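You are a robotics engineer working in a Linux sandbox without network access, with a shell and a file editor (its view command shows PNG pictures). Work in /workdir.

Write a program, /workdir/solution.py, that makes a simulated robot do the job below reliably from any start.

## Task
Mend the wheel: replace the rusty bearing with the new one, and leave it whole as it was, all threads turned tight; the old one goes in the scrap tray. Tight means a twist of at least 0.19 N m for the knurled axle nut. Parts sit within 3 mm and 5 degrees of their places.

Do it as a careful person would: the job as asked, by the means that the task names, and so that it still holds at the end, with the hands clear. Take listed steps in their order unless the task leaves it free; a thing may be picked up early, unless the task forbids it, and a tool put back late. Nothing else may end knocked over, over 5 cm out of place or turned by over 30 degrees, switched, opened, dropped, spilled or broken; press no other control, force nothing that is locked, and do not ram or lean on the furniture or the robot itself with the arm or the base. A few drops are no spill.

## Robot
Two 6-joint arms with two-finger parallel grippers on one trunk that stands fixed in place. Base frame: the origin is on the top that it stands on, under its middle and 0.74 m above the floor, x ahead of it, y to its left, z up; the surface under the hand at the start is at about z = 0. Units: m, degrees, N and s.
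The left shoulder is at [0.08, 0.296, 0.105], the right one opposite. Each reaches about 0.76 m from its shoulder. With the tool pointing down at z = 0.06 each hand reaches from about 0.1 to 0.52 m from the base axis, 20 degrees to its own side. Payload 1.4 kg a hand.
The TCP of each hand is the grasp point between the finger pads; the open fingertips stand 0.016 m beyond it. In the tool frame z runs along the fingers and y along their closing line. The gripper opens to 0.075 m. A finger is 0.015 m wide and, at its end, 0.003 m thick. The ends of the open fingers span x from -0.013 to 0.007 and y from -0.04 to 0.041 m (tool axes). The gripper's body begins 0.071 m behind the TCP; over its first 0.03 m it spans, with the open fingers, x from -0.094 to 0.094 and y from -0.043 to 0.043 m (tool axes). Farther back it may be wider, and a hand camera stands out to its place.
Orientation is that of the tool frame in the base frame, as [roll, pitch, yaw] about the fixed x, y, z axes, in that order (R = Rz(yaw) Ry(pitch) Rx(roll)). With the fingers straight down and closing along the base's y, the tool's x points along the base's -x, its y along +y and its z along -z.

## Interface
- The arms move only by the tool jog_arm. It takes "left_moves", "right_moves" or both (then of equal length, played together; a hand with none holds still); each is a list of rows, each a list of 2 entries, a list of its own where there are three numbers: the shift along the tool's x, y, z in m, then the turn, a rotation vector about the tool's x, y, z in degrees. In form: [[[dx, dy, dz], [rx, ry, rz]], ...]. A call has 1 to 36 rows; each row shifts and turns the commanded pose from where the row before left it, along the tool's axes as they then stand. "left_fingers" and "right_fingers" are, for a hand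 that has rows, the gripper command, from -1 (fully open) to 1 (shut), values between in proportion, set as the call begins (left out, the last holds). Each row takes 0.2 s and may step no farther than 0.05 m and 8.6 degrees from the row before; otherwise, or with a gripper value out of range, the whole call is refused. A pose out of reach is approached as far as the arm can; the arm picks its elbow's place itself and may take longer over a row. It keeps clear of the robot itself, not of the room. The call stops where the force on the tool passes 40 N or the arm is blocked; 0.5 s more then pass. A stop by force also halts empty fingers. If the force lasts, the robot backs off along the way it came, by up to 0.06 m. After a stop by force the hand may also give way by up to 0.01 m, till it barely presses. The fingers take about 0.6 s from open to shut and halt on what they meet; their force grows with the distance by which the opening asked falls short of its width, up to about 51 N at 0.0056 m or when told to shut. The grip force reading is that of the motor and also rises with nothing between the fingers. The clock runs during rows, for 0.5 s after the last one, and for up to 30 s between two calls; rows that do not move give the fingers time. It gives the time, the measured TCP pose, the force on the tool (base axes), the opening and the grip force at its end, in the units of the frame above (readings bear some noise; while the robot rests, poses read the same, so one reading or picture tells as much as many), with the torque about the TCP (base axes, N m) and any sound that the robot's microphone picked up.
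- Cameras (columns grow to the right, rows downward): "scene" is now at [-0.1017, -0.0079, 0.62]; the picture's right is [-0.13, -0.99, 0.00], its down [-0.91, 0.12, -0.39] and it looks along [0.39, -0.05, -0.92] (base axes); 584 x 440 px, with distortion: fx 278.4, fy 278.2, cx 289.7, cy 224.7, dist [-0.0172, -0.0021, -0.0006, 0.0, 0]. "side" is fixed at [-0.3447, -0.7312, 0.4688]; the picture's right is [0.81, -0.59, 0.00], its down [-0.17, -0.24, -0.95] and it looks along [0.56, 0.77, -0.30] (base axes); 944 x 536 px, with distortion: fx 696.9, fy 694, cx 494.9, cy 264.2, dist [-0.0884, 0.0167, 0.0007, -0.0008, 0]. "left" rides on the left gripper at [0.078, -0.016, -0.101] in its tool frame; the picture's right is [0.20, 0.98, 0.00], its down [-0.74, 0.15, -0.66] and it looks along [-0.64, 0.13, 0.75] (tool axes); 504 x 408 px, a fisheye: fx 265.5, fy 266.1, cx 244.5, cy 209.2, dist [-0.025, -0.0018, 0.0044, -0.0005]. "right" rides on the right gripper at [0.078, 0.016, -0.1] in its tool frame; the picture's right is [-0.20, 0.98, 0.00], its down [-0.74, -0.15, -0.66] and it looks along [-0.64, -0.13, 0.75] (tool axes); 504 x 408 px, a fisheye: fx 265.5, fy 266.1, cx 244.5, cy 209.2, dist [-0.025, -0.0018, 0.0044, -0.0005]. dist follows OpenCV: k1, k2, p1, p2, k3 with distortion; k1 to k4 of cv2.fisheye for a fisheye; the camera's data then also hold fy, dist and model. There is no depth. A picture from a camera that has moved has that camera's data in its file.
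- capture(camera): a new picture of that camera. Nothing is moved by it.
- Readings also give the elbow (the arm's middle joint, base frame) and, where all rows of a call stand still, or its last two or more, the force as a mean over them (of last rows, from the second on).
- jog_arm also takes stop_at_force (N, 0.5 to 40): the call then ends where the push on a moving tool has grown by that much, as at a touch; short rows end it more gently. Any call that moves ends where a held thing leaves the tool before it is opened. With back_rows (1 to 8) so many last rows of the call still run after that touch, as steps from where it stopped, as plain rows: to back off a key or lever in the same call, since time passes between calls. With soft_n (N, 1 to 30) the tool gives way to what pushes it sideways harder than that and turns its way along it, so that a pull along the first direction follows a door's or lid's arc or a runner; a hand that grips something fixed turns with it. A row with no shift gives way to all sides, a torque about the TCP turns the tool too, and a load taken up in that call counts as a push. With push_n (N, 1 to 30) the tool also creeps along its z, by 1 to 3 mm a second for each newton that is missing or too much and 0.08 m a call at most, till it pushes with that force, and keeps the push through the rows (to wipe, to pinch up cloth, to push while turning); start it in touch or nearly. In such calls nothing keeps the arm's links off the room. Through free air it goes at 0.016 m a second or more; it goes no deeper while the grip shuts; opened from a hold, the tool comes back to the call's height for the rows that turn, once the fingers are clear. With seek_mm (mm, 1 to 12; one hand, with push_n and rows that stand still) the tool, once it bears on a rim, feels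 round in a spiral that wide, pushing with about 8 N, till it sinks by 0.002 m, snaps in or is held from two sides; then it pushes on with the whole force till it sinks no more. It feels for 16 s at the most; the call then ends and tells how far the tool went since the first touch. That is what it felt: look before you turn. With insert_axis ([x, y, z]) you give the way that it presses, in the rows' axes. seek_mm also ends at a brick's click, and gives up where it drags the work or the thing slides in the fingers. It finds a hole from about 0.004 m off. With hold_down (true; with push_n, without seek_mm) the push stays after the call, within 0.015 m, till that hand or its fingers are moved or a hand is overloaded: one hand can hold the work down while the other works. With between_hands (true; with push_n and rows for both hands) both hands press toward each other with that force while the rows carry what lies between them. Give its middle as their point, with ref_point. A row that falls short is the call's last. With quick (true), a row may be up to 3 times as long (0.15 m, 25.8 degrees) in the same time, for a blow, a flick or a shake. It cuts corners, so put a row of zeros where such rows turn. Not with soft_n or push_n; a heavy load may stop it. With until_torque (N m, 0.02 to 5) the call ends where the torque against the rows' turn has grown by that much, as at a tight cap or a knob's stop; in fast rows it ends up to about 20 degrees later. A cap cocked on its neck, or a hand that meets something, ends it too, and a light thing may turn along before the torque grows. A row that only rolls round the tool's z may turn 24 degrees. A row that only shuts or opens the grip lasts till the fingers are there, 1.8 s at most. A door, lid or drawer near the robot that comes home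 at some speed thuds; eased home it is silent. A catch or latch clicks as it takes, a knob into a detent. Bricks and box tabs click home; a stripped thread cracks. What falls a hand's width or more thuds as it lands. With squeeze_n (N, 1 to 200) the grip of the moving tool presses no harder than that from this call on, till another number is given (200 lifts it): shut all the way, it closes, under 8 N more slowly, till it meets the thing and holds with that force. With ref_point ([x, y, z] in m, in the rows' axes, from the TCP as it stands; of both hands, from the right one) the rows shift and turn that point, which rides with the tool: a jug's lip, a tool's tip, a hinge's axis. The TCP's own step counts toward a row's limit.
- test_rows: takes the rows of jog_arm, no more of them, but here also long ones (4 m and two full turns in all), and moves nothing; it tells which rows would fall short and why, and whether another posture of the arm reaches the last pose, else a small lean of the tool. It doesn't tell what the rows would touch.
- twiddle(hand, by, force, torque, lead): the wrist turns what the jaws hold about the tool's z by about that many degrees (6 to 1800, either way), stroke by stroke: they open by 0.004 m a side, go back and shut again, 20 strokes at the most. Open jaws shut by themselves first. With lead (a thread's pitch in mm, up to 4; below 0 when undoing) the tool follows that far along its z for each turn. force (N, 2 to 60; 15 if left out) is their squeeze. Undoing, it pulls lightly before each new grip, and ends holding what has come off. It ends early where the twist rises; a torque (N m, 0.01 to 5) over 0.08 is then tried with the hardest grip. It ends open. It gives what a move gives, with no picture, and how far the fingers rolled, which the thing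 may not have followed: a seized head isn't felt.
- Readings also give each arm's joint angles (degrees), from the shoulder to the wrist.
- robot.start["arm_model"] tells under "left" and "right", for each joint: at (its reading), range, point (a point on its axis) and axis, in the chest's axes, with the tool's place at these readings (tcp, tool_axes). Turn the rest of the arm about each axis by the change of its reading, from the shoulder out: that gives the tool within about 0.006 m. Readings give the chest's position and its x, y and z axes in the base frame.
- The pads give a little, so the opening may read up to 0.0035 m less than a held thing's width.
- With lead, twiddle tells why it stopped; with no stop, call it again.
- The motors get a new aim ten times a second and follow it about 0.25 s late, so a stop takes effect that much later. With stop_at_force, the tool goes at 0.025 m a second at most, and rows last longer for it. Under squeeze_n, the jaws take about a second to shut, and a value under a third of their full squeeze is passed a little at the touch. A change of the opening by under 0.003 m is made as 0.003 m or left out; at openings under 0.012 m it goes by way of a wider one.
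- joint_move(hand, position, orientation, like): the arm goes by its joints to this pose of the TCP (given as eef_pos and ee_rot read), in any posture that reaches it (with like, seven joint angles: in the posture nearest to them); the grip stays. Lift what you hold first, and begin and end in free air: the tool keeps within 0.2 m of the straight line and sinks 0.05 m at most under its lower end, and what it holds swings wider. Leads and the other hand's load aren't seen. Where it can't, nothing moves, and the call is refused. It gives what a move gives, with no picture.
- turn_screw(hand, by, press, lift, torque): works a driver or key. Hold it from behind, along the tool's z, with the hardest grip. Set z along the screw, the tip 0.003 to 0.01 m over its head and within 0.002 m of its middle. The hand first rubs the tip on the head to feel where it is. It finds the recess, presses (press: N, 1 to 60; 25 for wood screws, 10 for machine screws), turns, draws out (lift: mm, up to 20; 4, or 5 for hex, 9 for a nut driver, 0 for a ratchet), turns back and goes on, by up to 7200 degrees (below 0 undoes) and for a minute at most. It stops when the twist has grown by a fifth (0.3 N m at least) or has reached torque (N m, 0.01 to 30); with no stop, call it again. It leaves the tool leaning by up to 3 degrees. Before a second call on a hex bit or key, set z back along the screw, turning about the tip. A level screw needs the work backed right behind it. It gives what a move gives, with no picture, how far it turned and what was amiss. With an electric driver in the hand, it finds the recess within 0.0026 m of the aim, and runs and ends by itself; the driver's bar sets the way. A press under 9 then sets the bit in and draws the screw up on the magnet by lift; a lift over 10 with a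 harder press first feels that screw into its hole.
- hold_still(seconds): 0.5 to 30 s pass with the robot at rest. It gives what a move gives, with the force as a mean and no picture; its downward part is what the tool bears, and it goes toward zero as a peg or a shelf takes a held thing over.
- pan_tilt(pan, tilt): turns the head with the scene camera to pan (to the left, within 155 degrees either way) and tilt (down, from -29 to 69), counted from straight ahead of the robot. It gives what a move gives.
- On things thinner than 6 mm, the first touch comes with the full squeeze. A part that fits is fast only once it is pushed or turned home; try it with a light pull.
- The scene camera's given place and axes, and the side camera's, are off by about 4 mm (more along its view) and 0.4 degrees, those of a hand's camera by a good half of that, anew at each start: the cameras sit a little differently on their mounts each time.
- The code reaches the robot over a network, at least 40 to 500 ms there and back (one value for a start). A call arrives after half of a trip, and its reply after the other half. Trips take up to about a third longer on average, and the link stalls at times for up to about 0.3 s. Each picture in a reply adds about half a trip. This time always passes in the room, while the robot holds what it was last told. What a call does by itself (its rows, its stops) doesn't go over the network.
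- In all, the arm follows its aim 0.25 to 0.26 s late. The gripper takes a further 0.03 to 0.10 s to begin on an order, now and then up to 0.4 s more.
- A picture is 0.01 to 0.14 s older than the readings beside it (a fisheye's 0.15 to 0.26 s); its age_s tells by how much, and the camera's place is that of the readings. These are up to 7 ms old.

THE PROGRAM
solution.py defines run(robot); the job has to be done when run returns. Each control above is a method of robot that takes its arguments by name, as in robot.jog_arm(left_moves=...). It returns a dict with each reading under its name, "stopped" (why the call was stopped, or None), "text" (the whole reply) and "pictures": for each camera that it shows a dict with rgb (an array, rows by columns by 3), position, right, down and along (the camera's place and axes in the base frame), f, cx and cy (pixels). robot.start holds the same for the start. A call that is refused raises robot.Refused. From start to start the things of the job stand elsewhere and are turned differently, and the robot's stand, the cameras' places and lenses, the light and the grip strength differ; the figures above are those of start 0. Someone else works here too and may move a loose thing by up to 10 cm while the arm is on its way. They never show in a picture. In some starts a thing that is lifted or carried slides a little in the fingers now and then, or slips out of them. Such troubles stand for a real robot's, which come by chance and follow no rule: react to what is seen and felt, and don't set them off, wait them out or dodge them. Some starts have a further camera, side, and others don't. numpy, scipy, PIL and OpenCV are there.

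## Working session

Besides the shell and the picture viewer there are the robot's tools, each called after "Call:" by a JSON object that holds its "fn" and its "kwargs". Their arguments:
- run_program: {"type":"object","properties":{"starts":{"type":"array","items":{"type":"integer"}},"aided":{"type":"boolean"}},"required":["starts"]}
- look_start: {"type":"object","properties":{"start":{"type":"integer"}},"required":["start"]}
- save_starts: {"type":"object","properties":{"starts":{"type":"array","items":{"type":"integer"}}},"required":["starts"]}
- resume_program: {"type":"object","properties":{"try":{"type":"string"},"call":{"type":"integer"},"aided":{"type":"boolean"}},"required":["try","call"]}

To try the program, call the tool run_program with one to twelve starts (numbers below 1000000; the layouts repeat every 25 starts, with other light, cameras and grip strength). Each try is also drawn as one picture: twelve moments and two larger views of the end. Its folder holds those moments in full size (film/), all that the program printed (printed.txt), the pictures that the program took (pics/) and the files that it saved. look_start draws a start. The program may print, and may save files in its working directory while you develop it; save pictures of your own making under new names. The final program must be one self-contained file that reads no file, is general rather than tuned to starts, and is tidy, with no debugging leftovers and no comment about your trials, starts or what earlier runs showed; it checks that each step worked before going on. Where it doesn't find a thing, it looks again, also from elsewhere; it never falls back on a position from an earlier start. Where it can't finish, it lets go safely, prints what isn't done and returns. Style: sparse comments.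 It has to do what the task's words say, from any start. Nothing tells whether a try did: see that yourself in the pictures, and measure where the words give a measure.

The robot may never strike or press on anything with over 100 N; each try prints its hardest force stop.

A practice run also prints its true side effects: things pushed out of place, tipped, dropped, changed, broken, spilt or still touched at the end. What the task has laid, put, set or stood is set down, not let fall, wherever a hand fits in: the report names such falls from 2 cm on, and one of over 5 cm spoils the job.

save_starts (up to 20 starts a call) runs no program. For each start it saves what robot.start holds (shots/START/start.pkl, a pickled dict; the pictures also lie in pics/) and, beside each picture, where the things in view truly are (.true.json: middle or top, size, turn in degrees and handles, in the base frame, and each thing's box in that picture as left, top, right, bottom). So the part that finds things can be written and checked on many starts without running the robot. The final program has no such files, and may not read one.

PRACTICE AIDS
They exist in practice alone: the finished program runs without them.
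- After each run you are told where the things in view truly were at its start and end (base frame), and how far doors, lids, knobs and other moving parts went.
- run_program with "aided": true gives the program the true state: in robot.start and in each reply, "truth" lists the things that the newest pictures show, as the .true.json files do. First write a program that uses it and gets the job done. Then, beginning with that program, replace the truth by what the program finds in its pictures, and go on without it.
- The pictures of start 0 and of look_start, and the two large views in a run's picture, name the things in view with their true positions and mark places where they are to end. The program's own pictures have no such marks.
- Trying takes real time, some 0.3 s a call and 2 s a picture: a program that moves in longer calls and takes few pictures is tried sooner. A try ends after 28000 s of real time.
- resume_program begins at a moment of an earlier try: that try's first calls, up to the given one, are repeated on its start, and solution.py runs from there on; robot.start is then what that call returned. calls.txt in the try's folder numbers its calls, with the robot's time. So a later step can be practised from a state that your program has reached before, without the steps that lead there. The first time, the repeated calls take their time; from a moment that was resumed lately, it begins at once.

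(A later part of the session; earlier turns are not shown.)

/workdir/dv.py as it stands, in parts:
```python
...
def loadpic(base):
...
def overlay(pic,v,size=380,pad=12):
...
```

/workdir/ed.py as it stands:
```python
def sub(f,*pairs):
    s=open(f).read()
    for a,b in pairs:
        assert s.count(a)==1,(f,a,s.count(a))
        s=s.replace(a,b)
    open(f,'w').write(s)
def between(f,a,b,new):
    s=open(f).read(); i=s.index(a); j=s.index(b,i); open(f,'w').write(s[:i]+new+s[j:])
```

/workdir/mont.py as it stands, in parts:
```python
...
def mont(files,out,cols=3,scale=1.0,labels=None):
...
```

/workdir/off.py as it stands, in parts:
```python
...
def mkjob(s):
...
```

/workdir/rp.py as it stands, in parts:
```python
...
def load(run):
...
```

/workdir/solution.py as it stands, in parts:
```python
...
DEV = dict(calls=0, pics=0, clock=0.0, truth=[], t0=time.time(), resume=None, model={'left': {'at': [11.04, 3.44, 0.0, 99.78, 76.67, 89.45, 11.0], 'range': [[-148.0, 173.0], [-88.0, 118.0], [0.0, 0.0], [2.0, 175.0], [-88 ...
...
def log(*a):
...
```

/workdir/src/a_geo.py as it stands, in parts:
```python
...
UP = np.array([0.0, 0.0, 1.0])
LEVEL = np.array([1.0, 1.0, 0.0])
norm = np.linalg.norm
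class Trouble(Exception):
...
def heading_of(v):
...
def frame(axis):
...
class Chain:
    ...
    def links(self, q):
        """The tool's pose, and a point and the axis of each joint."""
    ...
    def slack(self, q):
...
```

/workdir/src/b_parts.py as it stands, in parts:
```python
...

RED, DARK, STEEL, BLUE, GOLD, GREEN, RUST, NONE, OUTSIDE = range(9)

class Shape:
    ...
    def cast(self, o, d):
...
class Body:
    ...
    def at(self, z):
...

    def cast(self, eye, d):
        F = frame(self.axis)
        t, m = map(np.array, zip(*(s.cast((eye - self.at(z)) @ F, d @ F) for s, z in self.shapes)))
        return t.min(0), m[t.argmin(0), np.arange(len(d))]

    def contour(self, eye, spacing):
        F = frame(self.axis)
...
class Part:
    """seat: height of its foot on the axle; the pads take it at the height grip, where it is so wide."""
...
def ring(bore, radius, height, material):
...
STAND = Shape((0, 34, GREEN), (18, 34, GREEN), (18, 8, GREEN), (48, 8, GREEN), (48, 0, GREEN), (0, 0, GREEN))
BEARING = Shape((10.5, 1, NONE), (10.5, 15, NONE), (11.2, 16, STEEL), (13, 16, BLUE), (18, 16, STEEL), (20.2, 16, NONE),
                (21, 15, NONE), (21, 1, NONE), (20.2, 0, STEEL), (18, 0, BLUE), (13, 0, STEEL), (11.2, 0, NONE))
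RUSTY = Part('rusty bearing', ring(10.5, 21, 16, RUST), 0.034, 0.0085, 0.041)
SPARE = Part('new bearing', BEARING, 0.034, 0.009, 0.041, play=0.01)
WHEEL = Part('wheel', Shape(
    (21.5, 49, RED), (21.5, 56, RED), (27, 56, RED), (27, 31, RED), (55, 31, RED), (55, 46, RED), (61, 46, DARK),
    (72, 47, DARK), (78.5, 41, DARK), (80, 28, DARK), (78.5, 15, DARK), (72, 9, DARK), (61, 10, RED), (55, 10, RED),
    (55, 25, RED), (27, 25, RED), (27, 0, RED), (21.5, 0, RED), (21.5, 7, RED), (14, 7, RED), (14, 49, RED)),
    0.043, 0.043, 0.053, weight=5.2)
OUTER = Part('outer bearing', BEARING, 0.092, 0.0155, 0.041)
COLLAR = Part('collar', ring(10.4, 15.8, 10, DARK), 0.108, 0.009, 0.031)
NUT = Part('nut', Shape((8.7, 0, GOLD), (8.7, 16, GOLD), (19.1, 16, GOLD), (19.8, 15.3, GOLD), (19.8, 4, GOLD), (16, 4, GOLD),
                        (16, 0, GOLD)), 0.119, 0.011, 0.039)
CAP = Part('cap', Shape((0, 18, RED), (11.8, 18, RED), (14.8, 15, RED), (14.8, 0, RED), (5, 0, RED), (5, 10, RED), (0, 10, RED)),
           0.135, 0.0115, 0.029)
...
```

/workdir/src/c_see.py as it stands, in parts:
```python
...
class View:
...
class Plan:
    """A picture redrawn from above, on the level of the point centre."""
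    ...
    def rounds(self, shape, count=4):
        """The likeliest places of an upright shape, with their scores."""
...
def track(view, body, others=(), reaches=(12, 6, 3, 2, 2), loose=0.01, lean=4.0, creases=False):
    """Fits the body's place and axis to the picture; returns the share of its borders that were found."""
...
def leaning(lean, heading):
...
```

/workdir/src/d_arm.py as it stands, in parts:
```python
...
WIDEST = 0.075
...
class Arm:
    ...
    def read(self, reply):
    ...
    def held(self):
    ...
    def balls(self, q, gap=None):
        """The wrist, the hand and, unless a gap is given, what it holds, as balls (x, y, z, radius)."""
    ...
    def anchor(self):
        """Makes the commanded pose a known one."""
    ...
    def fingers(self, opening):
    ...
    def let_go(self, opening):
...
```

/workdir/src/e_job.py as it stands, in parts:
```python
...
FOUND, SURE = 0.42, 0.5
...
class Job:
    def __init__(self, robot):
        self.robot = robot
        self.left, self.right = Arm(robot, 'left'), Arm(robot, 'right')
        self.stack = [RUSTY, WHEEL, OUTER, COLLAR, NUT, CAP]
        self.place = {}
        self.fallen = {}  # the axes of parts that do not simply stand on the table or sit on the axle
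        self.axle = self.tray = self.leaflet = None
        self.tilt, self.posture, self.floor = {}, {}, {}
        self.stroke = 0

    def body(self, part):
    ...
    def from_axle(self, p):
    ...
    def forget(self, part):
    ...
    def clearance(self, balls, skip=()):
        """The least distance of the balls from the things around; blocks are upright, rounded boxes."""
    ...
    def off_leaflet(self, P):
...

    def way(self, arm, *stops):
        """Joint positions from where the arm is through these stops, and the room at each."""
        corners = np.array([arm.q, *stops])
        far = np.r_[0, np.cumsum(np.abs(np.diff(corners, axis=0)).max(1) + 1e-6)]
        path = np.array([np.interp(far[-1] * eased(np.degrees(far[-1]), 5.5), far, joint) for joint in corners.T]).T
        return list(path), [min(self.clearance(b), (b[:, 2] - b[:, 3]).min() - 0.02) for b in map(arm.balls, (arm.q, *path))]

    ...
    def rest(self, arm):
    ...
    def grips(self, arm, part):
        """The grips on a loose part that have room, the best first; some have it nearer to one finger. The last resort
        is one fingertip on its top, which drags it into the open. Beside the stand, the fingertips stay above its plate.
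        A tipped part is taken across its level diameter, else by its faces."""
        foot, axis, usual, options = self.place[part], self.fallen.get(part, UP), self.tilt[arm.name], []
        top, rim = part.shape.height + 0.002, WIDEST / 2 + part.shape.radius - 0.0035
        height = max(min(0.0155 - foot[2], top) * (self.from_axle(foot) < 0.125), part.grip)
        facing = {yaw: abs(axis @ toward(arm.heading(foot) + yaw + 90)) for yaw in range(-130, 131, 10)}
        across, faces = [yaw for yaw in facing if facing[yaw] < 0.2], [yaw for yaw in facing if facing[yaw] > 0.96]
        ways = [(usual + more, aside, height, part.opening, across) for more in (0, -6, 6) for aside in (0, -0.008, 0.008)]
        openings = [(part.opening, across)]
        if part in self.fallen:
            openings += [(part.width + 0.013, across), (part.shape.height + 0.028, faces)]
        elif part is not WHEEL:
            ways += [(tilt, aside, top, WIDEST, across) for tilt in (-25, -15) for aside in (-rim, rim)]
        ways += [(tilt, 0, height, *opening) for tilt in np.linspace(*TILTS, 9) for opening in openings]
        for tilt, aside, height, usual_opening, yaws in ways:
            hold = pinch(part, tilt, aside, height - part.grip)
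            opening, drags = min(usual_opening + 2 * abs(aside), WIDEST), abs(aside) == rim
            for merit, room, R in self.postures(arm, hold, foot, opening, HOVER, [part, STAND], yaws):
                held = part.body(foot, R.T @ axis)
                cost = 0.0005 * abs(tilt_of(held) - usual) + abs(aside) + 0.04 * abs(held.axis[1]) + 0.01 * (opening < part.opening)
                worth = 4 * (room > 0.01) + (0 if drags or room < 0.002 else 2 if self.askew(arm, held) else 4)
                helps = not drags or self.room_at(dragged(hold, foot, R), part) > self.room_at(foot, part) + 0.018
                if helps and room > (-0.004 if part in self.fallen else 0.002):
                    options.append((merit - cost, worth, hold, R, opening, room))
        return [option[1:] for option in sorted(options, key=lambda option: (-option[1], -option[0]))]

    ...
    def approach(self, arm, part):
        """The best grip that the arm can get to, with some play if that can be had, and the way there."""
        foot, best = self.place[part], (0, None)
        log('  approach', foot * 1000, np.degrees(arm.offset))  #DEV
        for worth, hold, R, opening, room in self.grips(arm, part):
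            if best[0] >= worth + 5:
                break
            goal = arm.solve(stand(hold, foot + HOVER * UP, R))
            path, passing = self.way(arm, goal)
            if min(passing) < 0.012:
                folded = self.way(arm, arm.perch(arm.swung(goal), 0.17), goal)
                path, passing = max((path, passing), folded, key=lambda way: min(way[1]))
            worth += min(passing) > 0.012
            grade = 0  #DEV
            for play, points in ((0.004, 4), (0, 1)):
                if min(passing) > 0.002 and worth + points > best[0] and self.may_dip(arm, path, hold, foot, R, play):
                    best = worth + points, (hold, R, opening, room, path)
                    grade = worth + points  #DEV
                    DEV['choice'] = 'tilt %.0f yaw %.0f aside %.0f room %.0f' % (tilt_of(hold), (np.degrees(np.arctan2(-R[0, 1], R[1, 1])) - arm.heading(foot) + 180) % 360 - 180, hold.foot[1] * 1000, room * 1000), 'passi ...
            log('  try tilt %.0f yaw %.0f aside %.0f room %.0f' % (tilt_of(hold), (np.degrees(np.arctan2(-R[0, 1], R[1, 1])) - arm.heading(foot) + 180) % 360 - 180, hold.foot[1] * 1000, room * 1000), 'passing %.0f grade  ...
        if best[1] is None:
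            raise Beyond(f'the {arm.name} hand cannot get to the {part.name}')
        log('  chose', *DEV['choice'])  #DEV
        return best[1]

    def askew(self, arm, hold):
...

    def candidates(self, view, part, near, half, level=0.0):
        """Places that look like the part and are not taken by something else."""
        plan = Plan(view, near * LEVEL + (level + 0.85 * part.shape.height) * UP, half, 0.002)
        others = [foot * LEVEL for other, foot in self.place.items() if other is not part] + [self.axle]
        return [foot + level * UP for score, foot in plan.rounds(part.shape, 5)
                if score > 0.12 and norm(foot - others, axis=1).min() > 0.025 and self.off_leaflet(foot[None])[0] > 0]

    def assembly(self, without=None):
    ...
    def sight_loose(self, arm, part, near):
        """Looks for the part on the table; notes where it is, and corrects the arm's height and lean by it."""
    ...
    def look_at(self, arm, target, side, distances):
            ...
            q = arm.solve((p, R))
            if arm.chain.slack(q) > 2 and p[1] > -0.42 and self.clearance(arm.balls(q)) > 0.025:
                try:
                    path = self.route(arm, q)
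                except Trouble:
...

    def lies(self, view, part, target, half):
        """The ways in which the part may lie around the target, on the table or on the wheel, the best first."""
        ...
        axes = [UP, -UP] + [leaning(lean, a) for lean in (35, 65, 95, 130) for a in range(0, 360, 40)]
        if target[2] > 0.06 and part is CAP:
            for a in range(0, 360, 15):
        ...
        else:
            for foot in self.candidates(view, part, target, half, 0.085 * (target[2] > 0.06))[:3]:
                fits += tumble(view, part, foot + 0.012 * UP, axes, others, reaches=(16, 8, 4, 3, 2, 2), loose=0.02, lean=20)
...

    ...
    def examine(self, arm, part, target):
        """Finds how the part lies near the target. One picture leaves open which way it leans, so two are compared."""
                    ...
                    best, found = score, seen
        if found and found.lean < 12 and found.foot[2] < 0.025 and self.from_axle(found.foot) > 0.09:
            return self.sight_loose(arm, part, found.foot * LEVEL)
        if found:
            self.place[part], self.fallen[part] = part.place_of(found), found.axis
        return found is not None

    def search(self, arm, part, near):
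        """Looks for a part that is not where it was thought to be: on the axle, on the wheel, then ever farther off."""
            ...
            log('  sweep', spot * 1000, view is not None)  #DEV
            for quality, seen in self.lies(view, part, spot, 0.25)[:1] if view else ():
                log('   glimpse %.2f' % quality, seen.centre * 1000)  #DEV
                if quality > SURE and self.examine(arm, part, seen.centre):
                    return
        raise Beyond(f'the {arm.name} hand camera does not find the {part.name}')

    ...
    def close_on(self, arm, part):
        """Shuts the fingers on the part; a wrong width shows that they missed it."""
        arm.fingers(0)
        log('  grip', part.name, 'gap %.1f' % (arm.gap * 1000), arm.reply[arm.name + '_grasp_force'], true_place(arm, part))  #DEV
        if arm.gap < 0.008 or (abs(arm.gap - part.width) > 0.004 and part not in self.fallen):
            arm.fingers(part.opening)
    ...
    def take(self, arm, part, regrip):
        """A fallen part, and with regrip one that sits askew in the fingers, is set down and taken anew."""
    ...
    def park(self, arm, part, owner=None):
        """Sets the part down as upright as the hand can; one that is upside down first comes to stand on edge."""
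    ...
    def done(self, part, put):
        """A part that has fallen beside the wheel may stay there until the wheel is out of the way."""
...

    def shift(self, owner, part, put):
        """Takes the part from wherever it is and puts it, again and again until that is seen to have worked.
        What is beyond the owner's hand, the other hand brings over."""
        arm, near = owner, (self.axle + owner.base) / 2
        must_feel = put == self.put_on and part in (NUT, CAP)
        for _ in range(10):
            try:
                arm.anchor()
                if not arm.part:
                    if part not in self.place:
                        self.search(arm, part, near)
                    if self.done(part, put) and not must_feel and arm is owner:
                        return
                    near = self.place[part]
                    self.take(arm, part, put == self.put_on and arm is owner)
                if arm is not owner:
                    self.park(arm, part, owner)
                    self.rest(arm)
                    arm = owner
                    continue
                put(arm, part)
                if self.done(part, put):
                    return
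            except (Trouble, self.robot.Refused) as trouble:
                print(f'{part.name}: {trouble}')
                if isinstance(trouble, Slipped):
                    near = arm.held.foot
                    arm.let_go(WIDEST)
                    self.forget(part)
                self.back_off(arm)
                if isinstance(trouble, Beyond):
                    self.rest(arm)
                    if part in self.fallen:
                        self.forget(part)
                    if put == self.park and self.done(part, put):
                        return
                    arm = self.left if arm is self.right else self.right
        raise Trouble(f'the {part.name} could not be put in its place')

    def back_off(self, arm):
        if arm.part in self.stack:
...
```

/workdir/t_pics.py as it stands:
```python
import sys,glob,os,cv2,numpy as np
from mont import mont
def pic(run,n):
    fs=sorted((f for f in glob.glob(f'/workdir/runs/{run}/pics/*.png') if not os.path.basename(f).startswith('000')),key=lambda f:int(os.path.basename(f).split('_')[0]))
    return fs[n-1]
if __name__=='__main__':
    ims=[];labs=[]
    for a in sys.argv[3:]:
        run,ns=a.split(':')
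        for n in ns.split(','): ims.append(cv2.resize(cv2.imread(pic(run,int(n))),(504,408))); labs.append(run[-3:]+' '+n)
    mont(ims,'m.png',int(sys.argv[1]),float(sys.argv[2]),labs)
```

```bash
cd /workdir && cat > t_truck.py <<'E'
from off import *
import re
for run,s in (('054_start132',7),('054_start144',19)):
    job=mkjob(s); arm=job.right
    D=[d for d in pickle.load(open(f'runs/{run}/drives.pkl','rb')) if d[0]=='right']
    times=[int(l[:4]) for l in open(f'runs/{run}/log.txt') if 'leant' in l and l[:4].strip().isdigit()]
    print(run,times)
    for d in D:
        if any(abs(d[1]-t)<1 for t in times):
            for q in (d[2],d[6]):
                p,R,P,A=arm.chain.links(q)
                print('  %.0f'%d[1],np.degrees(q),'elbow',P[2]*1000,'wrist',P[3]*1000,'tcp',p*1000)
    ok=[d for d in D if not any(abs(d[1]-t)<12 for t in times)]
    E=np.array([[*arm.chain.links(d[6])[2][2]*1000,*arm.chain.links(d[6])[2][3]*1000,d[1]] for d in ok])
    print(E[np.argsort(E[:,1])[:5]]); print(E[np.argsort(E[:,4])[:5]])
E
python3 t_truck.py; grep -n "leant" runs/0[3-5]*/log.txt | cut -d: -f1 | uniq -c
```

```text
054_start132 [1017, 1072, 1079, 1282, 1290, 1474, 1481, 1577, 1579, 1583, 1649, 1687, 1693, 1734, 1781, 1787, 1933, 1940, 1961, 1964, 1968]
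  1017 [111.1 -48.8 109.3  81.8  92.4   1.9] elbow [ 124.4 -466.6  278.8] wrist [  58.2 -295.3  451.7] tcp [  22.8 -188.7  234.8]
  1017 [ 25.  -16.1 106.2  72.9  89.1  -1.5] elbow [  11.8 -322.4  358.6] wrist [ 233.9 -218.7  418.1] tcp [ 258.7 -205.6  175.4]
  1079 [-40.1 -37.8 112.8  60.9  91.7   2.3] elbow [ -48.4 -208.5  313.6] wrist [ 120.7 -351.1  434.8] tcp [ 222.3 -440.8  231.6]
  1079 [ 86.    6.3  86.   54.5 105.7  28.2] elbow [  63.4 -251.2  367.4] wrist [ 80.7  -4.6 417.5] tcp [112.3  92.1 195.6]
  1282 [-16.4 -23.4 118.1  33.5  89.6  -1.3] elbow [ -21.6 -275.8  347.2] wrist [ 217.3 -346.3  386.9] tcp [ 372.4 -391.9  203.7]
  1282 [-101.   -48.7  109.1   81.7   90.8   -1.4] elbow [  94.2 -124.7  279. ] wrist [  59.1 -304.6  452.3] tcp [  34.2 -414.8  235.7]
  1474 [ 25.8 -16.6 106.3  73.2  91.1  -0.1] elbow [   9.9 -324.1  357.9] wrist [ 230.2 -217.7  419.4] tcp [ 257.6 -208.   176.8]
  1474 [110.  -48.7 109.4  81.6  91.2  -0. ] elbow [ 120.9 -467.5  279.2] wrist [  58.  -294.3  451.4] tcp [  22.9 -187.9  234.4]
  1579 [-15.3 -14.8 107.7  74.5  90.8  -1.1] elbow [  14.1 -287.3  360.2] wrist [ 253.  -352.8  408. ] tcp [ 261.7 -358.3  163.9]
  1579 [-15.1 -12.4 102.2  85.7  90.7  -1. ] elbow [  24.6 -290.3  362.8] wrist [ 260.8 -354.2  423.7] tcp [ 235.9 -350.4  180.7]
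  1583 [-15.2 -12.6 102.5  85.9  90.7  -1. ] elbow [  23.9 -290.   362.7] wrist [ 260.1 -354.5  423. ] tcp [ 234.  -350.3  180.1]
  1583 [ 36.2  -9.4 100.7  71.8  90.9   0.4] elbow [  41.3 -313.5  365.4] wrist [ 240.3 -168.2  419.6] tcp [ 264.  -153.8  176.9]
  1649 [ 42.5   4.  101.8  57.2  86.6 -25.3] elbow [  88.3 -274.   368.3] wrist [ 274.3 -103.8  359.2] tcp [304.2 -88.4 117. ]
  1649 [-16.  -15.7 107.3  74.5  91.3  -0.6] elbow [  10.7 -285.8  359.2] wrist [ 247.7 -353.8  412.3] tcp [ 261.  -361.8  168.5]
  1687 [ 25.3 -16.4 105.8  73.   91.   -0.1] elbow [  10.6 -323.3  358.2] wrist [ 231.5 -218.7  420.6] tcp [ 260.4 -208.2  178.3]
  1687 [-13.  -17.6 106.6  72.7  90.5  -1.4] elbow [   1.7 -286.4  356.6] wrist [ 239.3 -341.5  420.8] tcp [ 271.6 -351.3  178.8]
  1693 [-13.  -17.6 106.6  72.7  90.5  -1.4] elbow [   1.7 -286.4  356.6] wrist [ 239.3 -341.5  420.8] tcp [ 271.6 -351.3  178.8]
  1693 [ 35.9  -3.2 106.1  60.9  94.9  24.7] elbow [  64.1 -296.9  368.6] wrist [ 268.3 -149.   372.4] tcp [ 289.6 -128.7  129.6]
  1781 [ 42.8   0.5 105.2  57.4  86.9 -25.2] elbow [  76.2 -284.8  369. ] wrist [ 261.3 -113.7  360.5] tcp [291.4 -99.  118.3]
  1781 [-16.  -14.9 106.6  74.7  91.   -0.6] elbow [  13.8 -286.6  360.1] wrist [ 250.8 -354.7  413. ] tcp [ 263.5 -361.7  169.1]
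  1787 [-16.  -14.9 106.6  74.7  91.   -0.6] elbow [  13.8 -286.6  360.1] wrist [ 250.8 -354.7  413. ] tcp [ 263.5 -361.7  169.1]
  1787 [ 14.5   6.1 109.5  72.4  87.   14.5] elbow [ 106.7 -287.8  367.5] wrist [ 345.7 -226.1  315.4] tcp [ 267.6 -225.9   84.2]
  1933 [ 67.5 -16.2 106.2  73.1  91.   -0.3] elbow [  39.5 -349.3  358.5] wrist [ 133.3 -123.   418.4] tcp [146.8 -98.6 175.7]
  1933 [-16.1 -16.4 107.8  75.5  90.2  -1.5] elbow [   7.4 -284.7  358.2] wrist [ 244.1 -352.9  412.4] tcp [ 255.2 -357.7  168.4]
  1940 [-16.1 -16.4 107.8  75.5  90.2  -1.5] elbow [   7.4 -284.7  358.2] wrist [ 244.1 -352.9  412.4] tcp [ 255.2 -357.7  168.4]
  1940 [ 37.3  -2.3 105.   61.2  94.8  24.4] elbow [  67.5 -294.1  368.8] wrist [ 268.1 -141.3  373.4] tcp [ 288.1 -120.7  130.5]
[[ 121.4 -466.5  280.1   58.3 -295.1  454.1 1234.9]
 [   9.9 -359.4  350.2  166.5 -173.6  417.9 1453.4]
 [   7.7 -356.5  350.5  178.6 -171.4  363.2 1747.1]
 [   8.2 -355.9  350.8  179.3 -170.9  362.7 1610.8]
 [   8.6 -355.9  350.9  178.9 -170.4  364.5 1821.3]]
[[   7.7 -284.2  358.2  242.2 -354.5  419.  1045.7]
 [   7.3 -284.3  358.1  241.5 -353.5  421.1 1202. ]
 [ -28.4 -144.7  279.    61.4 -302.5  454.1 1264.8]
 [  19.9 -299.8  362.1  253.3 -300.2  457.6   10.4]
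 [  19.1 -299.9  361.9  251.7 -299.8  459.3  554.7]]
054_start144 [1388, 1390, 1739, 1969, 2055]
  1739 [-35.2 -28.6 118.1  79.6  92.9  25.5] elbow [ -26.9 -238.6  336.6] wrist [ 172.8 -379.5  399. ] tcp [ 184.5 -374.7  154.9]
  1739 [-26.6   3.1 107.9  81.6  92.  -15.2] elbow [  90.9 -315.4  368.5] wrist [ 314.7 -427.4  336.8] tcp [ 223.1 -401.   112. ]
  1969 [ 30.2 -21.3 138.1  25.   59.  -34.4] elbow [  -5.4 -338.   350.9] wrist [ 207.  -214.6  293.7] tcp [ 272.5 -102.1   91. ]
  1969 [105.6 -49.  110.5  85.8  88.2  -0.5] elbow [ 108.1 -472.6  278.2] wrist [  58.1 -292.6  447.7] tcp [  28.5 -204.6  221.8]
  2055 [-20.6 -23.7 120.2  36.8  88.1  -0.1] elbow [ -20.5 -269.7  346.7] wrist [ 213.7 -357.8  378.7] tcp [ 351.  -403.6  182. ]
  2055 [-104.9  -48.8  110.5   85.9   87.2   -0.9] elbow [ 106.1 -127.4  278.8] wrist [  57.9 -308.3  447.7] tcp [  41.7 -398.6  221.4]
[[ 106.6 -473.3  277.9   58.1 -292.4  447.  1662.2]
 [ 109.2 -472.4  278.1   57.6 -291.   445.6 1036.2]
 [ 111.2 -472.1  277.8   57.6 -291.5  445.7 1304.5]
 [ 109.4 -471.9  278.6   57.4 -290.4  445.9 1474.2]
 [  94.3 -425.6  322.    37.  -215.   448.5 1290.4]]
[[ -32.3 -236.4  333.4  173.4 -377.9  369.1 1554.2]
 [ -36.3 -236.3  331.5  171.7 -373.7  369.8 1550.6]
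 [   7.2 -280.   357.6  237.4 -366.8  413.2 1374.8]
 [   7.1 -280.2  357.6  237.4 -366.2  414.1 2034.4]
 [   5.6 -279.4  357.1  235.3 -366.   415.3 1544.2]]
      1 runs/043_start18/log.txt
     21 runs/054_start132/log.txt
      5 runs/054_start144/log.txt
```

```bash
cd /workdir && sed -n 800,812p runs/054_start144/log.txt | cut -c1-140; grep -B3 -A2 leant runs/043_start18/log.txt | cut -c1-160; cat > t_truck2.py <<'E'
from off import *
job=mkjob(19); arm=job.right
# how far right do the upper balls get in normal runs
for f in sorted(glob.glob('runs/053_*/drives.pkl'))+sorted(glob.glob('runs/05[01]_*/drives.pkl')):
    D=[d for d in pickle.load(open(f,'rb')) if d[0]=='right']
    best=(9,)
    for d in D[1:]:
        b=arm.balls(d[6],0.075); r=np.maximum(b[:,1]+0.375,0.25-b[:,2])-b[:,3]
        if r.min()<best[0]: best=(r.min(),d[1],b[r.argmin()]*1000)
    print(f[5:18],'%.0f t=%.0f'%(best[0]*1000,best[1]),best[2])
D=[d for d in pickle.load(open('runs/054_start144/drives.pkl','rb')) if d[0]=='right' and 1365<d[1]<1400]
for d in D:
    for q in (d[2],d[6]):
        p,R,P,A=arm.chain.links(q); print('  %.0f'%d[1],np.degrees(q),'elbow',P[2]*1000,'wrist',P[3]*1000,'tcp',p*1000)
E
python3 t_truck2.py
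```

```text
1363 route right [ 237.7 -368.2  167.4] vias 0 room 26
1375   sweep [ 265.3 -378.7    0. ] True
1375    glimpse 0.49 [  80.5 -476.    15.4]
1375 route right [ 103.  -384.5  216.5] vias 0 room 66
1382   sweep [ 159.8 -495.9    0. ] True
1382    glimpse 0.67 [   7.5 -685.1   16.7]
1382   examine [   7.5 -685.1   16.7] 0 TRUE [198 109  85] t110 y-55
1382 route right [ 343.  -408.6  176.8] vias 0 room 60
1388   !! the right forearm leant on something, up to 11 N stopped in row 11 (right hand): the arm was blocked; the commanded pose is now th
collar: stopped in row 11 (right hand): the arm was blocked; the commanded pose is now the measured one
1390   !! the right forearm leant on something, up to 18 N stopped in row 5 (right hand): the arm was blocked (forearm on something outside)
stopped in row 5 (right hand): the arm was blocked (forearm on something outside); the commanded pose is now the measured one
1390 route right [ 264.1 -306.4  211.8] vias 0 room 74
 148   dragged TRUE [ -12 -214    0] t0 y174 [1.7, -0.3, 8.9]
 152 route right [ 240.8 -208.   214.2] vias 0 room 13
 152 route right [ 240.8 -208.   214.2] vias 1 room 39
 157   !! the right forearm leant on something, up to 46 N hardest press of base, trunk or arm so far: 46 N stopped in row 23 (right hand): the force on the too
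new bearing: stopped in row 23 (right hand): the force on the tool passed its limit at 40 N (the readings are from after the stop) (forearm on the robot's body)
new bearing: it found no way there; nothing moved
053_start101/ 11 t=33 [ 316.3 -363.1  275.     1. ]
053_start102/ 11 t=501 [ 247.4 -363.3  261.7    1. ]
053_start104/ 11 t=32 [ 243.8 -362.9  278.5    1. ]
053_start106/ 11 t=33 [ 242.8 -363.2  278.2    1. ]
053_start108/ 10 t=12 [ 316.2 -363.7  277.5    1. ]
053_start109/ 9 t=12 [ 324.1 -364.6  294.6    1. ]
053_start111/ 11 t=10 [ 245.2 -363.1  278.2    1. ]
053_start112/ 11 t=10 [ 325.8 -363.3  295.9    1. ]
053_start114/ 10 t=12 [ 316.3 -364.   277.1    1. ]
053_start115/ 10 t=11 [ 242.3 -363.6  278.3    1. ]
053_start120/ 11 t=35 [ 247.5 -363.4  260.8    1. ]
053_start121/ 11 t=38 [ 246.8 -363.   262.3    1. ]
051_start13/d 11 t=32 [ 317.  -363.2  275.6    1. ]
051_start18/d 11 t=10 [ 327.3 -363.   295.7    1. ]
051_start3/dr 11 t=12 [ 247.4 -363.1  262.1    1. ]
051_start30/d -22 t=103 [ 441.8 -351.5  227.7   45. ]
051_start43/d 10 t=13 [ 326.8 -363.6  296.9    1. ]
051_start5/dr -24 t=100 [ 432.9 -354.3  275.6   45. ]
  1375 [ 19.2  -0.1 123.3  16.3  62.5 -28.9] elbow [  78.4 -293.5  368.9] wrist [ 303.1 -215.2  285.3] tcp [ 398.4 -120.6   84.5]
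  1375 [-20.6 -16.9 107.9  77.1  88.1  -0.7] elbow [   7.2 -280.   357.6] wrist [ 237.4 -366.8  413.2] tcp [ 245.2 -364.2  169.1]
  1382 [-20.6 -16.9 107.9  77.1  88.1  -0.7] elbow [   7.2 -280.   357.6] wrist [ 237.4 -366.8  413.2] tcp [ 245.2 -364.2  169.1]
  1382 [-63.6 -49.2 111.1  85.5  86.8  -1. ] elbow [ -19.8 -139.   277.6] wrist [  63.8 -307.5  445.7] tcp [ 112.5 -386.1  219.7]
  1393 [-27.1 -27.8 118.3  46.8  88.2   0.3] elbow [ -31.8 -252.9  338.4] wrist [ 186.6 -364.9  396.4] tcp [ 305.3 -419.7  190.1]
  1393 [ -0.1 -12.7  95.   84.   90.   -0. ] elbow [  21.9 -299.9  362.4] wrist [ 256.5 -300.5  454.9] tcp [ 270.7 -300.5  211.1]
  1399 [ -0.1 -12.8  94.9  84.   89.9   0.1] elbow [  21.6 -299.9  362.4] wrist [ 256.1 -300.5  455.5] tcp [ 271.1 -300.2  211.7]
  1399 [ 60.3  20.6  75.   75.9  63.9 104.5] elbow [ 115.8 -202.1  352.1] wrist [239.5  14.8 388. ] tcp [163.  105.9 187.4]
```

```bash
cd /workdir && python3 - <<'E'
from ed import *
f='src/e_job.py'
sub('src/b_parts.py',
("RED, DARK, STEEL, BLUE, GOLD, GREEN, RUST, NONE, OUTSIDE = range(9)","RED, DARK, STEEL, BLUE, GOLD, GREEN, RUST, NONE, OUTSIDE, MIRROR = range(10)"),
("""    def cast(self, eye, d):
        F = frame(self.axis)
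        t, m = map(np.array, zip(*(s.cast((eye - self.at(z)) @ F, d @ F) for s, z in self.shapes)))
""","""    def cast(self, eye, d):
        \"\"\"Depth and material along each ray. A polished flank mirrors the table, unless it is tipped toward the ceiling.\"\"\"
        F = frame(self.axis)
        t, m = map(np.array, zip(*(s.cast((eye - self.at(z)) @ F, d @ F) for s, z in self.shapes)))
        m[m == MIRROR] = STEEL if abs(self.axis[2]) < 0.7 else NONE
"""),
("""(20.2, 16, NONE),
                (21, 15, NONE), (21, 1, NONE),""","""(20.2, 16, MIRROR),
                (21, 15, MIRROR), (21, 1, MIRROR),"""))
sub(f,
("""        self.axle = self.tray = self.leaflet = None
""","""        self.axle = self.tray = self.leaflet = None
        self.examined = []
"""),
("""    def candidates(self, view, part, near, half, level=0.0):
        \"\"\"Places that look like the part and are not taken by something else.\"\"\"
        plan = Plan(view, near * LEVEL + (level + 0.85 * part.shape.height) * UP, half, 0.002)
        others = [foot * LEVEL for other, foot in self.place.items() if other is not part] + [self.axle]
        return [foot + level * UP for score, foot in plan.rounds(part.shape, 5)
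                if score > 0.12 and norm(foot - others, axis=1).min() > 0.025 and self.off_leaflet(foot[None])[0] > 0]
""","""    def candidates(self, view, part, near, half, level=0.0, tipped=False):
        \"\"\"Places that look like the part and are not taken by something else. A tipped part may lie on another one.\"\"\"
        plan = Plan(view, near * LEVEL + (level + 0.85 * part.shape.height) * UP, half, 0.002)
        others = [foot * LEVEL for other, foot in self.place.items()
                  if other is not part and (not tipped or other is WHEEL or other.shape is part.shape)] + [self.axle]
        peaks = plan.rounds(part.shape, 5) + (plan.rounds(BEARING_ON_EDGE, 5) if tipped and part.shape is BEARING else [])
        return [foot + level * UP for score, foot in sorted(peaks, key=lambda peak: -peak[0])
                if score > 0.12 and norm(foot - others, axis=1).min() > 0.025 and self.off_leaflet(foot[None])[0] > 0]
"""),
("""            if arm.chain.slack(q) > 2 and p[1] > -0.42 and self.clearance(arm.balls(q)) > 0.025:
""","""            if arm.chain.slack(q) > 2 and self.over_table(arm, q) and self.clearance(arm.balls(q)) > 0.025:
"""),
("""    def way(self, arm, *stops):""","""    def over_table(self, arm, q):
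        \"\"\"Right of the tray and the right arm the table ends, and what stands there is not seen.\"\"\"
        elbow, wrist = arm.chain.links(q)[2][2:4, 1]
        return min(elbow + 0.07, wrist) > min(self.right.base[1], self.tray[0][1]) - 0.03

    def way(self, arm, *stops):"""),
("""        if target[2] > 0.06 and part is CAP:""","""        if target[2] > 0.06 and part in (CAP, COLLAR):"""),
("""self.candidates(view, part, target, half, 0.085 * (target[2] > 0.06))[:3]:""","""self.candidates(view, part, target, half, 0.085 * (target[2] > 0.06), True)[:4]:"""),
("""        if found and found.lean < 12 and found.foot[2] < 0.025 and self.from_axle(found.foot) > 0.09:
            return self.sight_loose(arm, part, found.foot * LEVEL)
""","""        if found and found.lean < 12 and found.foot[2] < 0.025 and self.from_axle(found.foot) > 0.09:
            if self.sight_loose(arm, part, found.foot * LEVEL):
                return True
"""),
("""            for quality, seen in self.lies(view, part, spot, 0.25)[:1] if view else ():
                log('   glimpse %.2f' % quality, seen.centre * 1000)  #DEV
                if quality > SURE and self.examine(arm, part, seen.centre):
                    return
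        raise""","""            glimpses = [seen.centre for quality, seen in self.lies(view, part, spot, 0.25) if quality > SURE] if view else []
            for glimpse in sorted(glimpses, key=lambda p: norm(p - near)):
                if all(norm(glimpse - p) > 0.04 for p in self.examined):
                    self.examined.append(glimpse)
                    if self.examine(arm, part, glimpse):
                        return
        self.examined.clear()
        raise"""),
("""        arm.fingers(0)
        log('  grip'""","""        arm.fingers(0)
        self.examined.clear()
        log('  grip'"""),
("""            ways += [(tilt, aside, top, WIDEST, across)""","""            ways += [(tilt, aside, part.shape.height, WIDEST, across)"""),
("""                worth = 4 * (room > 0.01) + (0 if drags or room < 0.002 else 2 if self.askew(arm, held) else 4)
""","""                worth = 4 * (room > 0.01) + (-1 if drags or room < 0.002 else 2 if self.askew(arm, held) else 4)
"""),
("""        foot, best = self.place[part], (0, None)
""","""        foot, best = self.place[part], (-1, None)
"""),
)
sub('src/b_parts.py',("""RUSTY = Part(""","""BEARING_ON_EDGE = ring(0, 12, 16, STEEL)
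RUSTY = Part("""))
between(f,"    def shift(self","    def back_off","""    def shift(self, owner, part, put):
        \"\"\"Takes the part from wherever it is and puts it, again and again until that is seen to have worked.
        What is beyond the owner's hand, the other hand brings over.\"\"\"
        arm, near, beyond = owner, (self.axle + owner.base) / 2, 0
        must_feel = put == self.put_on and part in (NUT, CAP)
        for _ in range(10):
            try:
                arm.anchor()
                if not arm.part:
                    if part not in self.place:
                        self.search(arm, part, near)
                    if self.done(part, put) and not must_feel and arm is owner:
                        return
                    near = self.place[part]
                    self.take(arm, part, put == self.put_on and arm is owner)
                if arm is not owner:
                    self.park(arm, part, owner)
                    self.rest(arm)
                    arm = owner
                    continue
                put(arm, part)
                if self.done(part, put):
                    return
            except (Trouble, self.robot.Refused) as trouble:
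                print(f'{part.name}: {trouble}')
                if isinstance(trouble, Slipped):
                    near = arm.held.foot
                    arm.let_go(WIDEST)
                    self.forget(part)
                self.back_off(arm)
                if isinstance(trouble, Beyond):
                    self.rest(arm)
                    arm, beyond = self.left if arm is self.right else self.right, beyond + 1
                    if part in self.fallen:
                        self.forget(part)
                    if put == self.park and self.done(part, put):
                        return
                    if beyond == 2 and put == self.put_on and WHEEL in self.stack:
                        self.uncover(part)
                    elif beyond == 4:
                        break
        raise Trouble(f'the {part.name} could not be put in its place')

    def uncover(self, part):
        \"\"\"Takes the wheel off again to get at a part that may lie under it.\"\"\"
        fitted = self.stack[self.stack.index(WHEEL):]
        for other in fitted[::-1] + [part]:
            self.shift(self.left, other, self.park)
        for other in fitted:
            self.shift(self.left, other, self.put_on)

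""")
E
cat t_lie.py | head -50
```

```text
exec(open('/workdir/rp.py').read().split("if __name__")[0])
PARTS={p.name:p for p in (RUSTY,SPARE,WHEEL,OUTER,COLLAR,NUT,CAP)}
TN={'cap':'hub cap','nut':'knurled','collar':'spacer','outer bearing':'bearing'}
def case(run,n,name):
    ts=[t for t in load(run) if t['pic']==n]; t=ts[-1]
    pic,v=view_of(t); part=PARTS[name]
    T=[x for x in t['truth'] if x['name'].startswith(TN[name]) and 'centre' in x]
    others=[unpack(o) for o in t['others']][:1]
    return pic,v,part,T,others
if __name__=='__main__':
    import time
    ims=[];labs=[]
    for a in sys.argv[1:]:
        run,name,ns=a.split(':')
        for n in ns.split(','):
            pic,v,part,T,others=case(run,int(n),name); c=np.array(T[0]['centre']); t0=time.time()
            fits=[]
            leaning = [np.cos(l) * UP + np.sin(l) * toward(a) for l in np.radians([35, 65, 95, 130]) for a in range(0, 360, 40)]
            for axis in [UP,-UP]+leaning:
                b=part.body(c-part.shape.height/2*axis,axis)
                q=track(v,b,others,reaches=(16,8,4,3,2,2),loose=0.02,lean=20,creases=True)
                if q>0: fits.append((q,len(v.last[0]),b,v.last))
            fits.sort(key=lambda f:-f[0]); out=[]
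            for f in fits:
                if all(f[2].axis@g[2].axis<0.96 for g in out): out.append(f)
            print(run[-4:],n,name,'true',c*1000,T[0]['tilt'],'%.1fs'%(time.time()-t0))
            for q,N,b,last in out[:3]: print('     q %.2f n %d lean %.0f to %.0f'%(q,N,b.lean,heading_of(b.axis)),(b.at(part.shape.height/2)-c)*1000)
            if out: v.last=out[0][3]; ims.append(overlay(pic,v,250)); labs.append('%s %s q%.2f'%(run[-2:],n,out[0][0]))
    mont(ims[:24],'m.png',6,1,labs)
```

```bash
cd /workdir && cat rp.py | head -40; for s in 138 135 144; do python3 - <<E
exec(open('/workdir/rp.py').read().split("if __name__")[0])
import os
os.chdir('/workdir')
print($s,sorted(set(t['pic'] for t in load('054_start$s') if 144<t['pic']<175)))
E
done
```

```text
exec(open('/workdir/dv.py').read())
import zlib,os
SH={p.name:p.shape for p in (RUSTY,SPARE,WHEEL,OUTER,COLLAR,NUT,CAP)}; SH.update(axle=AXLE,stand=STAND)
def unpack(b): return Body([(SH[n],z) for n,z in b[0]],b[1],b[2])
def load(run):
    T=pickle.loads(zlib.decompress(open(f'/workdir/runs/{run}/tracks.pkl','rb').read()))
    pics=dict(enumerate(sorted((f for f in glob.glob(f'/workdir/runs/{run}/pics/*.png') if not os.path.basename(f).startswith('000')),key=lambda f:int(os.path.basename(f).split('_')[0])),1))
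    for t in T: t['file']=pics.get(t['pic']); t['name']='+'.join(n for n,z in t['body'][0]); t['run']=run
    return T
def view_of(t):
    pic=loadpic(t['file']); v=View(pic,t['gain']); v.eye,v.R=t['eye'],t['R']; v.hidden=np.unpackbits(t['hidden']).reshape(v.hidden.shape); return pic,v
def redo(t):
    pic,v=view_of(t); b=unpack(t['body']); q=track(v,b,[unpack(o) for o in t['others']],*t['args']); return pic,v,b,q
if __name__=='__main__':
    ims=[];labs=[]
    for run in sys.argv[2:]:
        for t in load(run):
            if t['name']==sys.argv[1] and t['file']:
                pic,v,b,q=redo(t)
                if hasattr(v,'last'): ims.append(overlay(pic,v,300)); labs.append('%s %d q%.2f'%(run[-2:],t['pic'],q))
    mont(ims[:20],'m.png',5,1,labs)
138 [145, 147, 148, 149, 152, 153, 154, 156, 157, 161, 162, 165, 166, 167, 168, 169, 172, 173]
135 [145, 146, 147, 153, 154, 155, 157, 160, 161, 164, 165, 166, 169, 170, 173, 174]
144 [145, 147, 148, 150, 152, 153, 154, 155, 156, 158, 159, 161, 163, 164, 165, 166, 167, 169, 170, 172, 174]
```

```bash
cd /workdir && cat dv.py | head -20; cat > t_lies2.py <<'E'
exec(open('/workdir/rp.py').read().split("if __name__")[0])
import off,time
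from t_pics import pic as picfile
def views(run,ns):
    T=load(run); t=[t for t in T if t['pic']>=ns[0]][0]
    out=[]
    for n in ns:
        pic=loadpic(picfile(run,n)); v=off.View(pic,t['gain'])
        near=min(T,key=lambda t:norm(t['eye']-v.eye)+0.01*abs(t['pic']-n)+0.1*norm(t['R']-v.R))
        v.hidden=np.unpackbits(near['hidden']).reshape(v.hidden.shape)
        if abs(near['pic']-n)<3 and norm(near['eye']-v.eye)<0.03: v.eye,v.R=near['eye'],near['R']
        else: print('  raw pose',n)
        out.append(v)
    return out
def run(name,layout,part,ns,target,stack,loose,half=0.08):
    job=off.mkjob(layout); job.place={}; job.stack=[getattr(off,p) for p in stack]; part=getattr(off,part)
    for p in job.stack: job.place[p]=job.axle+p.seat*UP
    for p,f in loose.items(): job.place[getattr(off,p)]=np.array(f)/1000
    V=views(name,ns); target=np.array(target)/1000; print(name,part.name)
    for v in V:
        t0=time.time(); L=job.lies(v,part,target,half); print('  %.1fs'%(time.time()-t0))
        for q,g in L[:4]:
            txt=''
            for o in V:
                if o is not v:
                    s=part.body(g.foot,g.axis); q2=off.track(o,s,[job.assembly()],(12,6,3,2,2),0.005,5,True)
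                    txt='second %.2f score %.2f'%(q2,(q+q2)/2-0.5*norm(s.axis-g.axis))
            print('    %.2f lean %.0f to %.0f'%(q,g.lean,heading_of(g.axis)),g.at(part.shape.height/2)*1000,txt)
if __name__=='__main__':
    run('054_start138',13,'OUTER',[159,160],(253,530,0),['SPARE','WHEEL'],dict(CAP=(282,376,0),NUT=(353,434,0),COLLAR=(240,448,0)))
    run('054_start138',13,'OUTER',[162],(253,530,0),['SPARE','WHEEL'],dict(CAP=(282,376,0),NUT=(353,434,0),COLLAR=(240,448,0)),0.25)
    run('054_start135',10,'COLLAR',[159,160],(325,403,0),['SPARE','WHEEL','OUTER'],dict(CAP=(288,400,0),NUT=(379,445,0)),0.25)
    run('054_start144',19,'COLLAR',[148,150],(166,102,90),['SPARE','WHEEL','OUTER'],{})
    run('054_start144',19,'COLLAR',[170,172],(166,102,90),['SPARE','WHEEL','OUTER'],{})
    run('052_start15',15,'OUTER',[83,84],(289,288,0),['RUSTY','WHEEL'],dict(COLLAR=(289,282,0),SPARE=(133,-99,0)),0.25)
E
python3 t_lies2.py
```

```text
import pickle,json,sys,glob
for f in ('a_geo','b_parts','c_see'): exec(open(f'/workdir/src/{f}.py').read())
TRACKS=[]; trace=lambda *a:None
from mont import mont
np.set_printoptions(precision=1, suppress=True, linewidth=200)
def loadpic(base):
    base=base.replace('.png','')
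    p=json.load(open(base+'.json')); p['rgb']=cv2.imread(base+'.png')[...,::-1].copy(); return p
def zoom(pic,box,k):
    x0,y0,x1,y1=box
    M=np.array([[k,0,-x0*k],[0,k,-y0*k]],float)
    im=cv2.warpAffine(np.ascontiguousarray(pic['rgb'][...,::-1]),M,(int((x1-x0)*k),int((y1-y0)*k)),flags=cv2.INTER_CUBIC)
    def dots(uv,col=(0,255,0),r=1):
        for u in (np.asarray(uv).reshape(-1,2)-[x0,y0])*k:
            if np.all(np.abs(u)<1e4): cv2.circle(im,(int(round(u[0]*4)),int(round(u[1]*4))),int(r*4),col,-1,cv2.LINE_AA,2)
    return im,dots
def overlay(pic,v,size=380,pad=12):
    (P,uv,n,a,b,off,clear,res)=v.last
    c=(uv.min(0)+uv.max(0))/2; h=(uv.max(0)-uv.min(0)).max()/2+pad
    im,dots=zoom(pic,(*(c-h),*(c+h)),size/(2*h))
  raw pose 160
054_start138 outer bearing
  5.7s
    0.55 lean 88 to 141 [258.4 536.9  10.7] second 0.44 score 0.49
    0.55 lean 89 to 141 [258.  536.6  11.2] second 0.45 score 0.49
    0.55 lean 88 to 141 [258.5 536.9  10.5] second 0.45 score 0.49
    0.54 lean 88 to 141 [258.  536.6  11.2] second 0.44 score 0.49
  5.7s
    0.52 lean 79 to 142 [257.3 543.2   1.2] second 0.52 score 0.46
    0.49 lean 80 to 142 [256.8 540.6   3.1] second 0.53 score 0.45
    0.44 lean 82 to 142 [257.  538.7   5.1] second 0.54 score 0.44
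054_start138 outer bearing
  3.7s
    0.81 lean 88 to 143 [254.5 539.8   8. ] 
    0.79 lean 85 to 144 [254.3 541.2   6.3] 
    0.75 lean 87 to 143 [254.4 540.1   7.6] 
    0.74 lean 87 to 143 [254.7 540.4   7. ] 
  raw pose 159
054_start135 collar
  1.2s
    0.80 lean 55 to 47 [288.1 404.1   9.8] second 0.03 score 0.41
    0.80 lean 55 to 47 [288.2 404.2   9.5] second 0.06 score 0.42
    0.80 lean 55 to 47 [288.2 404.2   9.6] second 0.03 score 0.41
    0.45 lean 89 to 43 [289.2 404.7   7. ] second 0.04 score 0.24
  2.2s
    0.94 lean 59 to 45 [323.2 391.2   9.5] second 0.00 score 0.47
    0.88 lean 59 to 45 [325.5 392.3   6.1] second 0.00 score 0.44
    0.87 lean 58 to 45 [322.3 390.8  10.7] second 0.00 score 0.43
    0.82 lean 49 to 46 [326.5 393.    5.7] second 0.00 score 0.41
054_start144 collar
  3.8s
  3.8s
    0.73 lean 66 to 38 [199.3 121.1  89.2] second 0.05 score 0.39
    0.71 lean 65 to 38 [199.4 121.   89. ] second 0.03 score 0.37
054_start144 collar
  3.9s
  4.0s
    0.62 lean 63 to 29 [201.2 119.   90.6] second 0.67 score 0.58
    0.46 lean 59 to 20 [204.6 110.6  90.1] second 0.46 score 0.42
052_start15 outer bearing
  3.9s
    0.74 lean 52 to -173 [293.2 291.   14.1] second 0.58 score 0.64
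    0.74 lean 4 to -44 [284.4 290.1  17.7] second 0.73 score 0.73
    0.73 lean 53 to -174 [293.3 290.8  14.1] second 0.62 score 0.65
    0.70 lean 79 to -89 [399.7 231.4  22.1] second 0.53 score 0.57
  2.9s
    0.87 lean 46 to -164 [289.4 286.2  16.4] second 0.65 score 0.71
    0.75 lean 21 to -156 [291.8 286.9  13.3] second 0.76 score 0.74
    0.74 lean 58 to 16 [292.6 286.7  10.9] second 0.61 score 0.66
    0.65 lean 58 to 5 [291.8 286.1  12.5] second 0.49 score 0.56
```

```bash
cd /workdir && cat > t_lies3.py <<'E'
exec(open('t_lies2.py').read().split("if __name__")[0].split('def run(')[0])
ims=[];labs=[]
def show(name,n,part,c,axes):
    T=load(name); v0=views(name,[n])[0]; pic=loadpic(picfile(name,n))
    v=View(pic); v.__dict__.update(v0.__dict__)
    for a in axes:
        a=leaning(*a); b=part.body(np.array(c)/1000-part.shape.height/2*a,a)
        q=track(v,b,[],(8,4,3,2,2),0.01,10,True)
        ims.append(overlay(pic,v,300)); labs.append('%d q%.2f l%.0f n%d'%(n,q,b.lean,len(v.last[0])))
show('054_start138',159,OUTER,(258,537,11),[(88,141)])
show('054_start138',160,OUTER,(257,541,5),[(88,141)])
show('054_start138',162,OUTER,(254,540,8),[(88,141)])
show('052_start15',83,OUTER,(287,290,17),[(0,0),(52,-173)])
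show('052_start15',84,OUTER,(290,286,16),[(0,0),(46,-164),(58,16)])
mont(ims,'m.png',4,1,labs)
E
python3 t_lies3.py; sed -n 20,26p dv.py
```

```text
    im,dots=zoom(pic,(*(c-h),*(c+h)),size/(2*h))
    fit=uv+n*(off-res)[:,None]; good=(clear>0.3)&(np.abs(res)<1)
    dots(fit[good],(0,255,0)); dots(fit[~good],(255,0,255))
    return im
def rpy(a): return Rotation.from_euler('xyz',a,degrees=True).as_matrix()
def things(s):
    T={}Traceback (most recent call last):
  File "/workdir/t_lies3.py", line 1, in <module>
    exec(open('t_lies2.py').read().split("if __name__")[0].split('def run(')[0])
    ~~~~^^^^^^^^^^^^^^^^^^^^^^^^^^^^^^^^^^^^^^^^^^^^^^^^^^^^^^^^^^^^^^^^^^^^^^^^
  File "<string>", line 1
    exec(open('/workdir/rp.py').read().split("
                                             ^
SyntaxError: unterminated string literal (detected at line 1)
```

View /workdir/m.png

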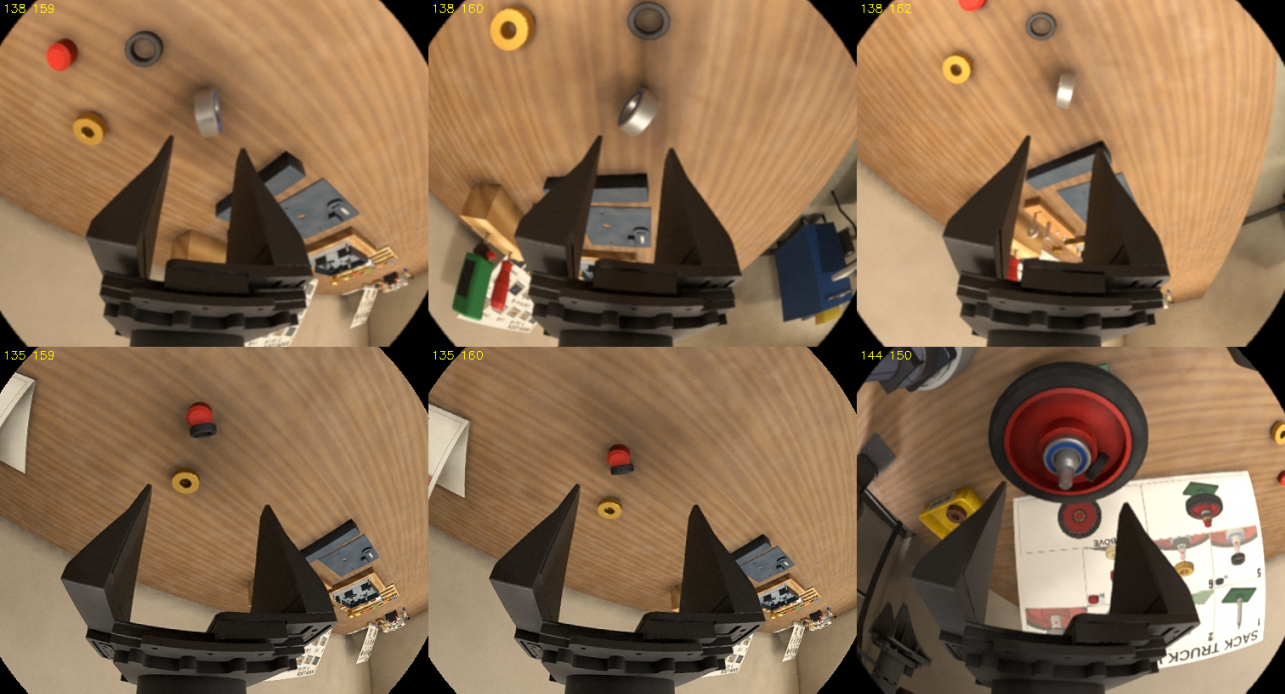

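```bash
cd /workdir && sed -i "1s/.*/exec(open('t_lies2.py').read().split('def run(')[0])/" t_lies3.py && python3 t_lies3.py
```

```text
  raw pose 160
```

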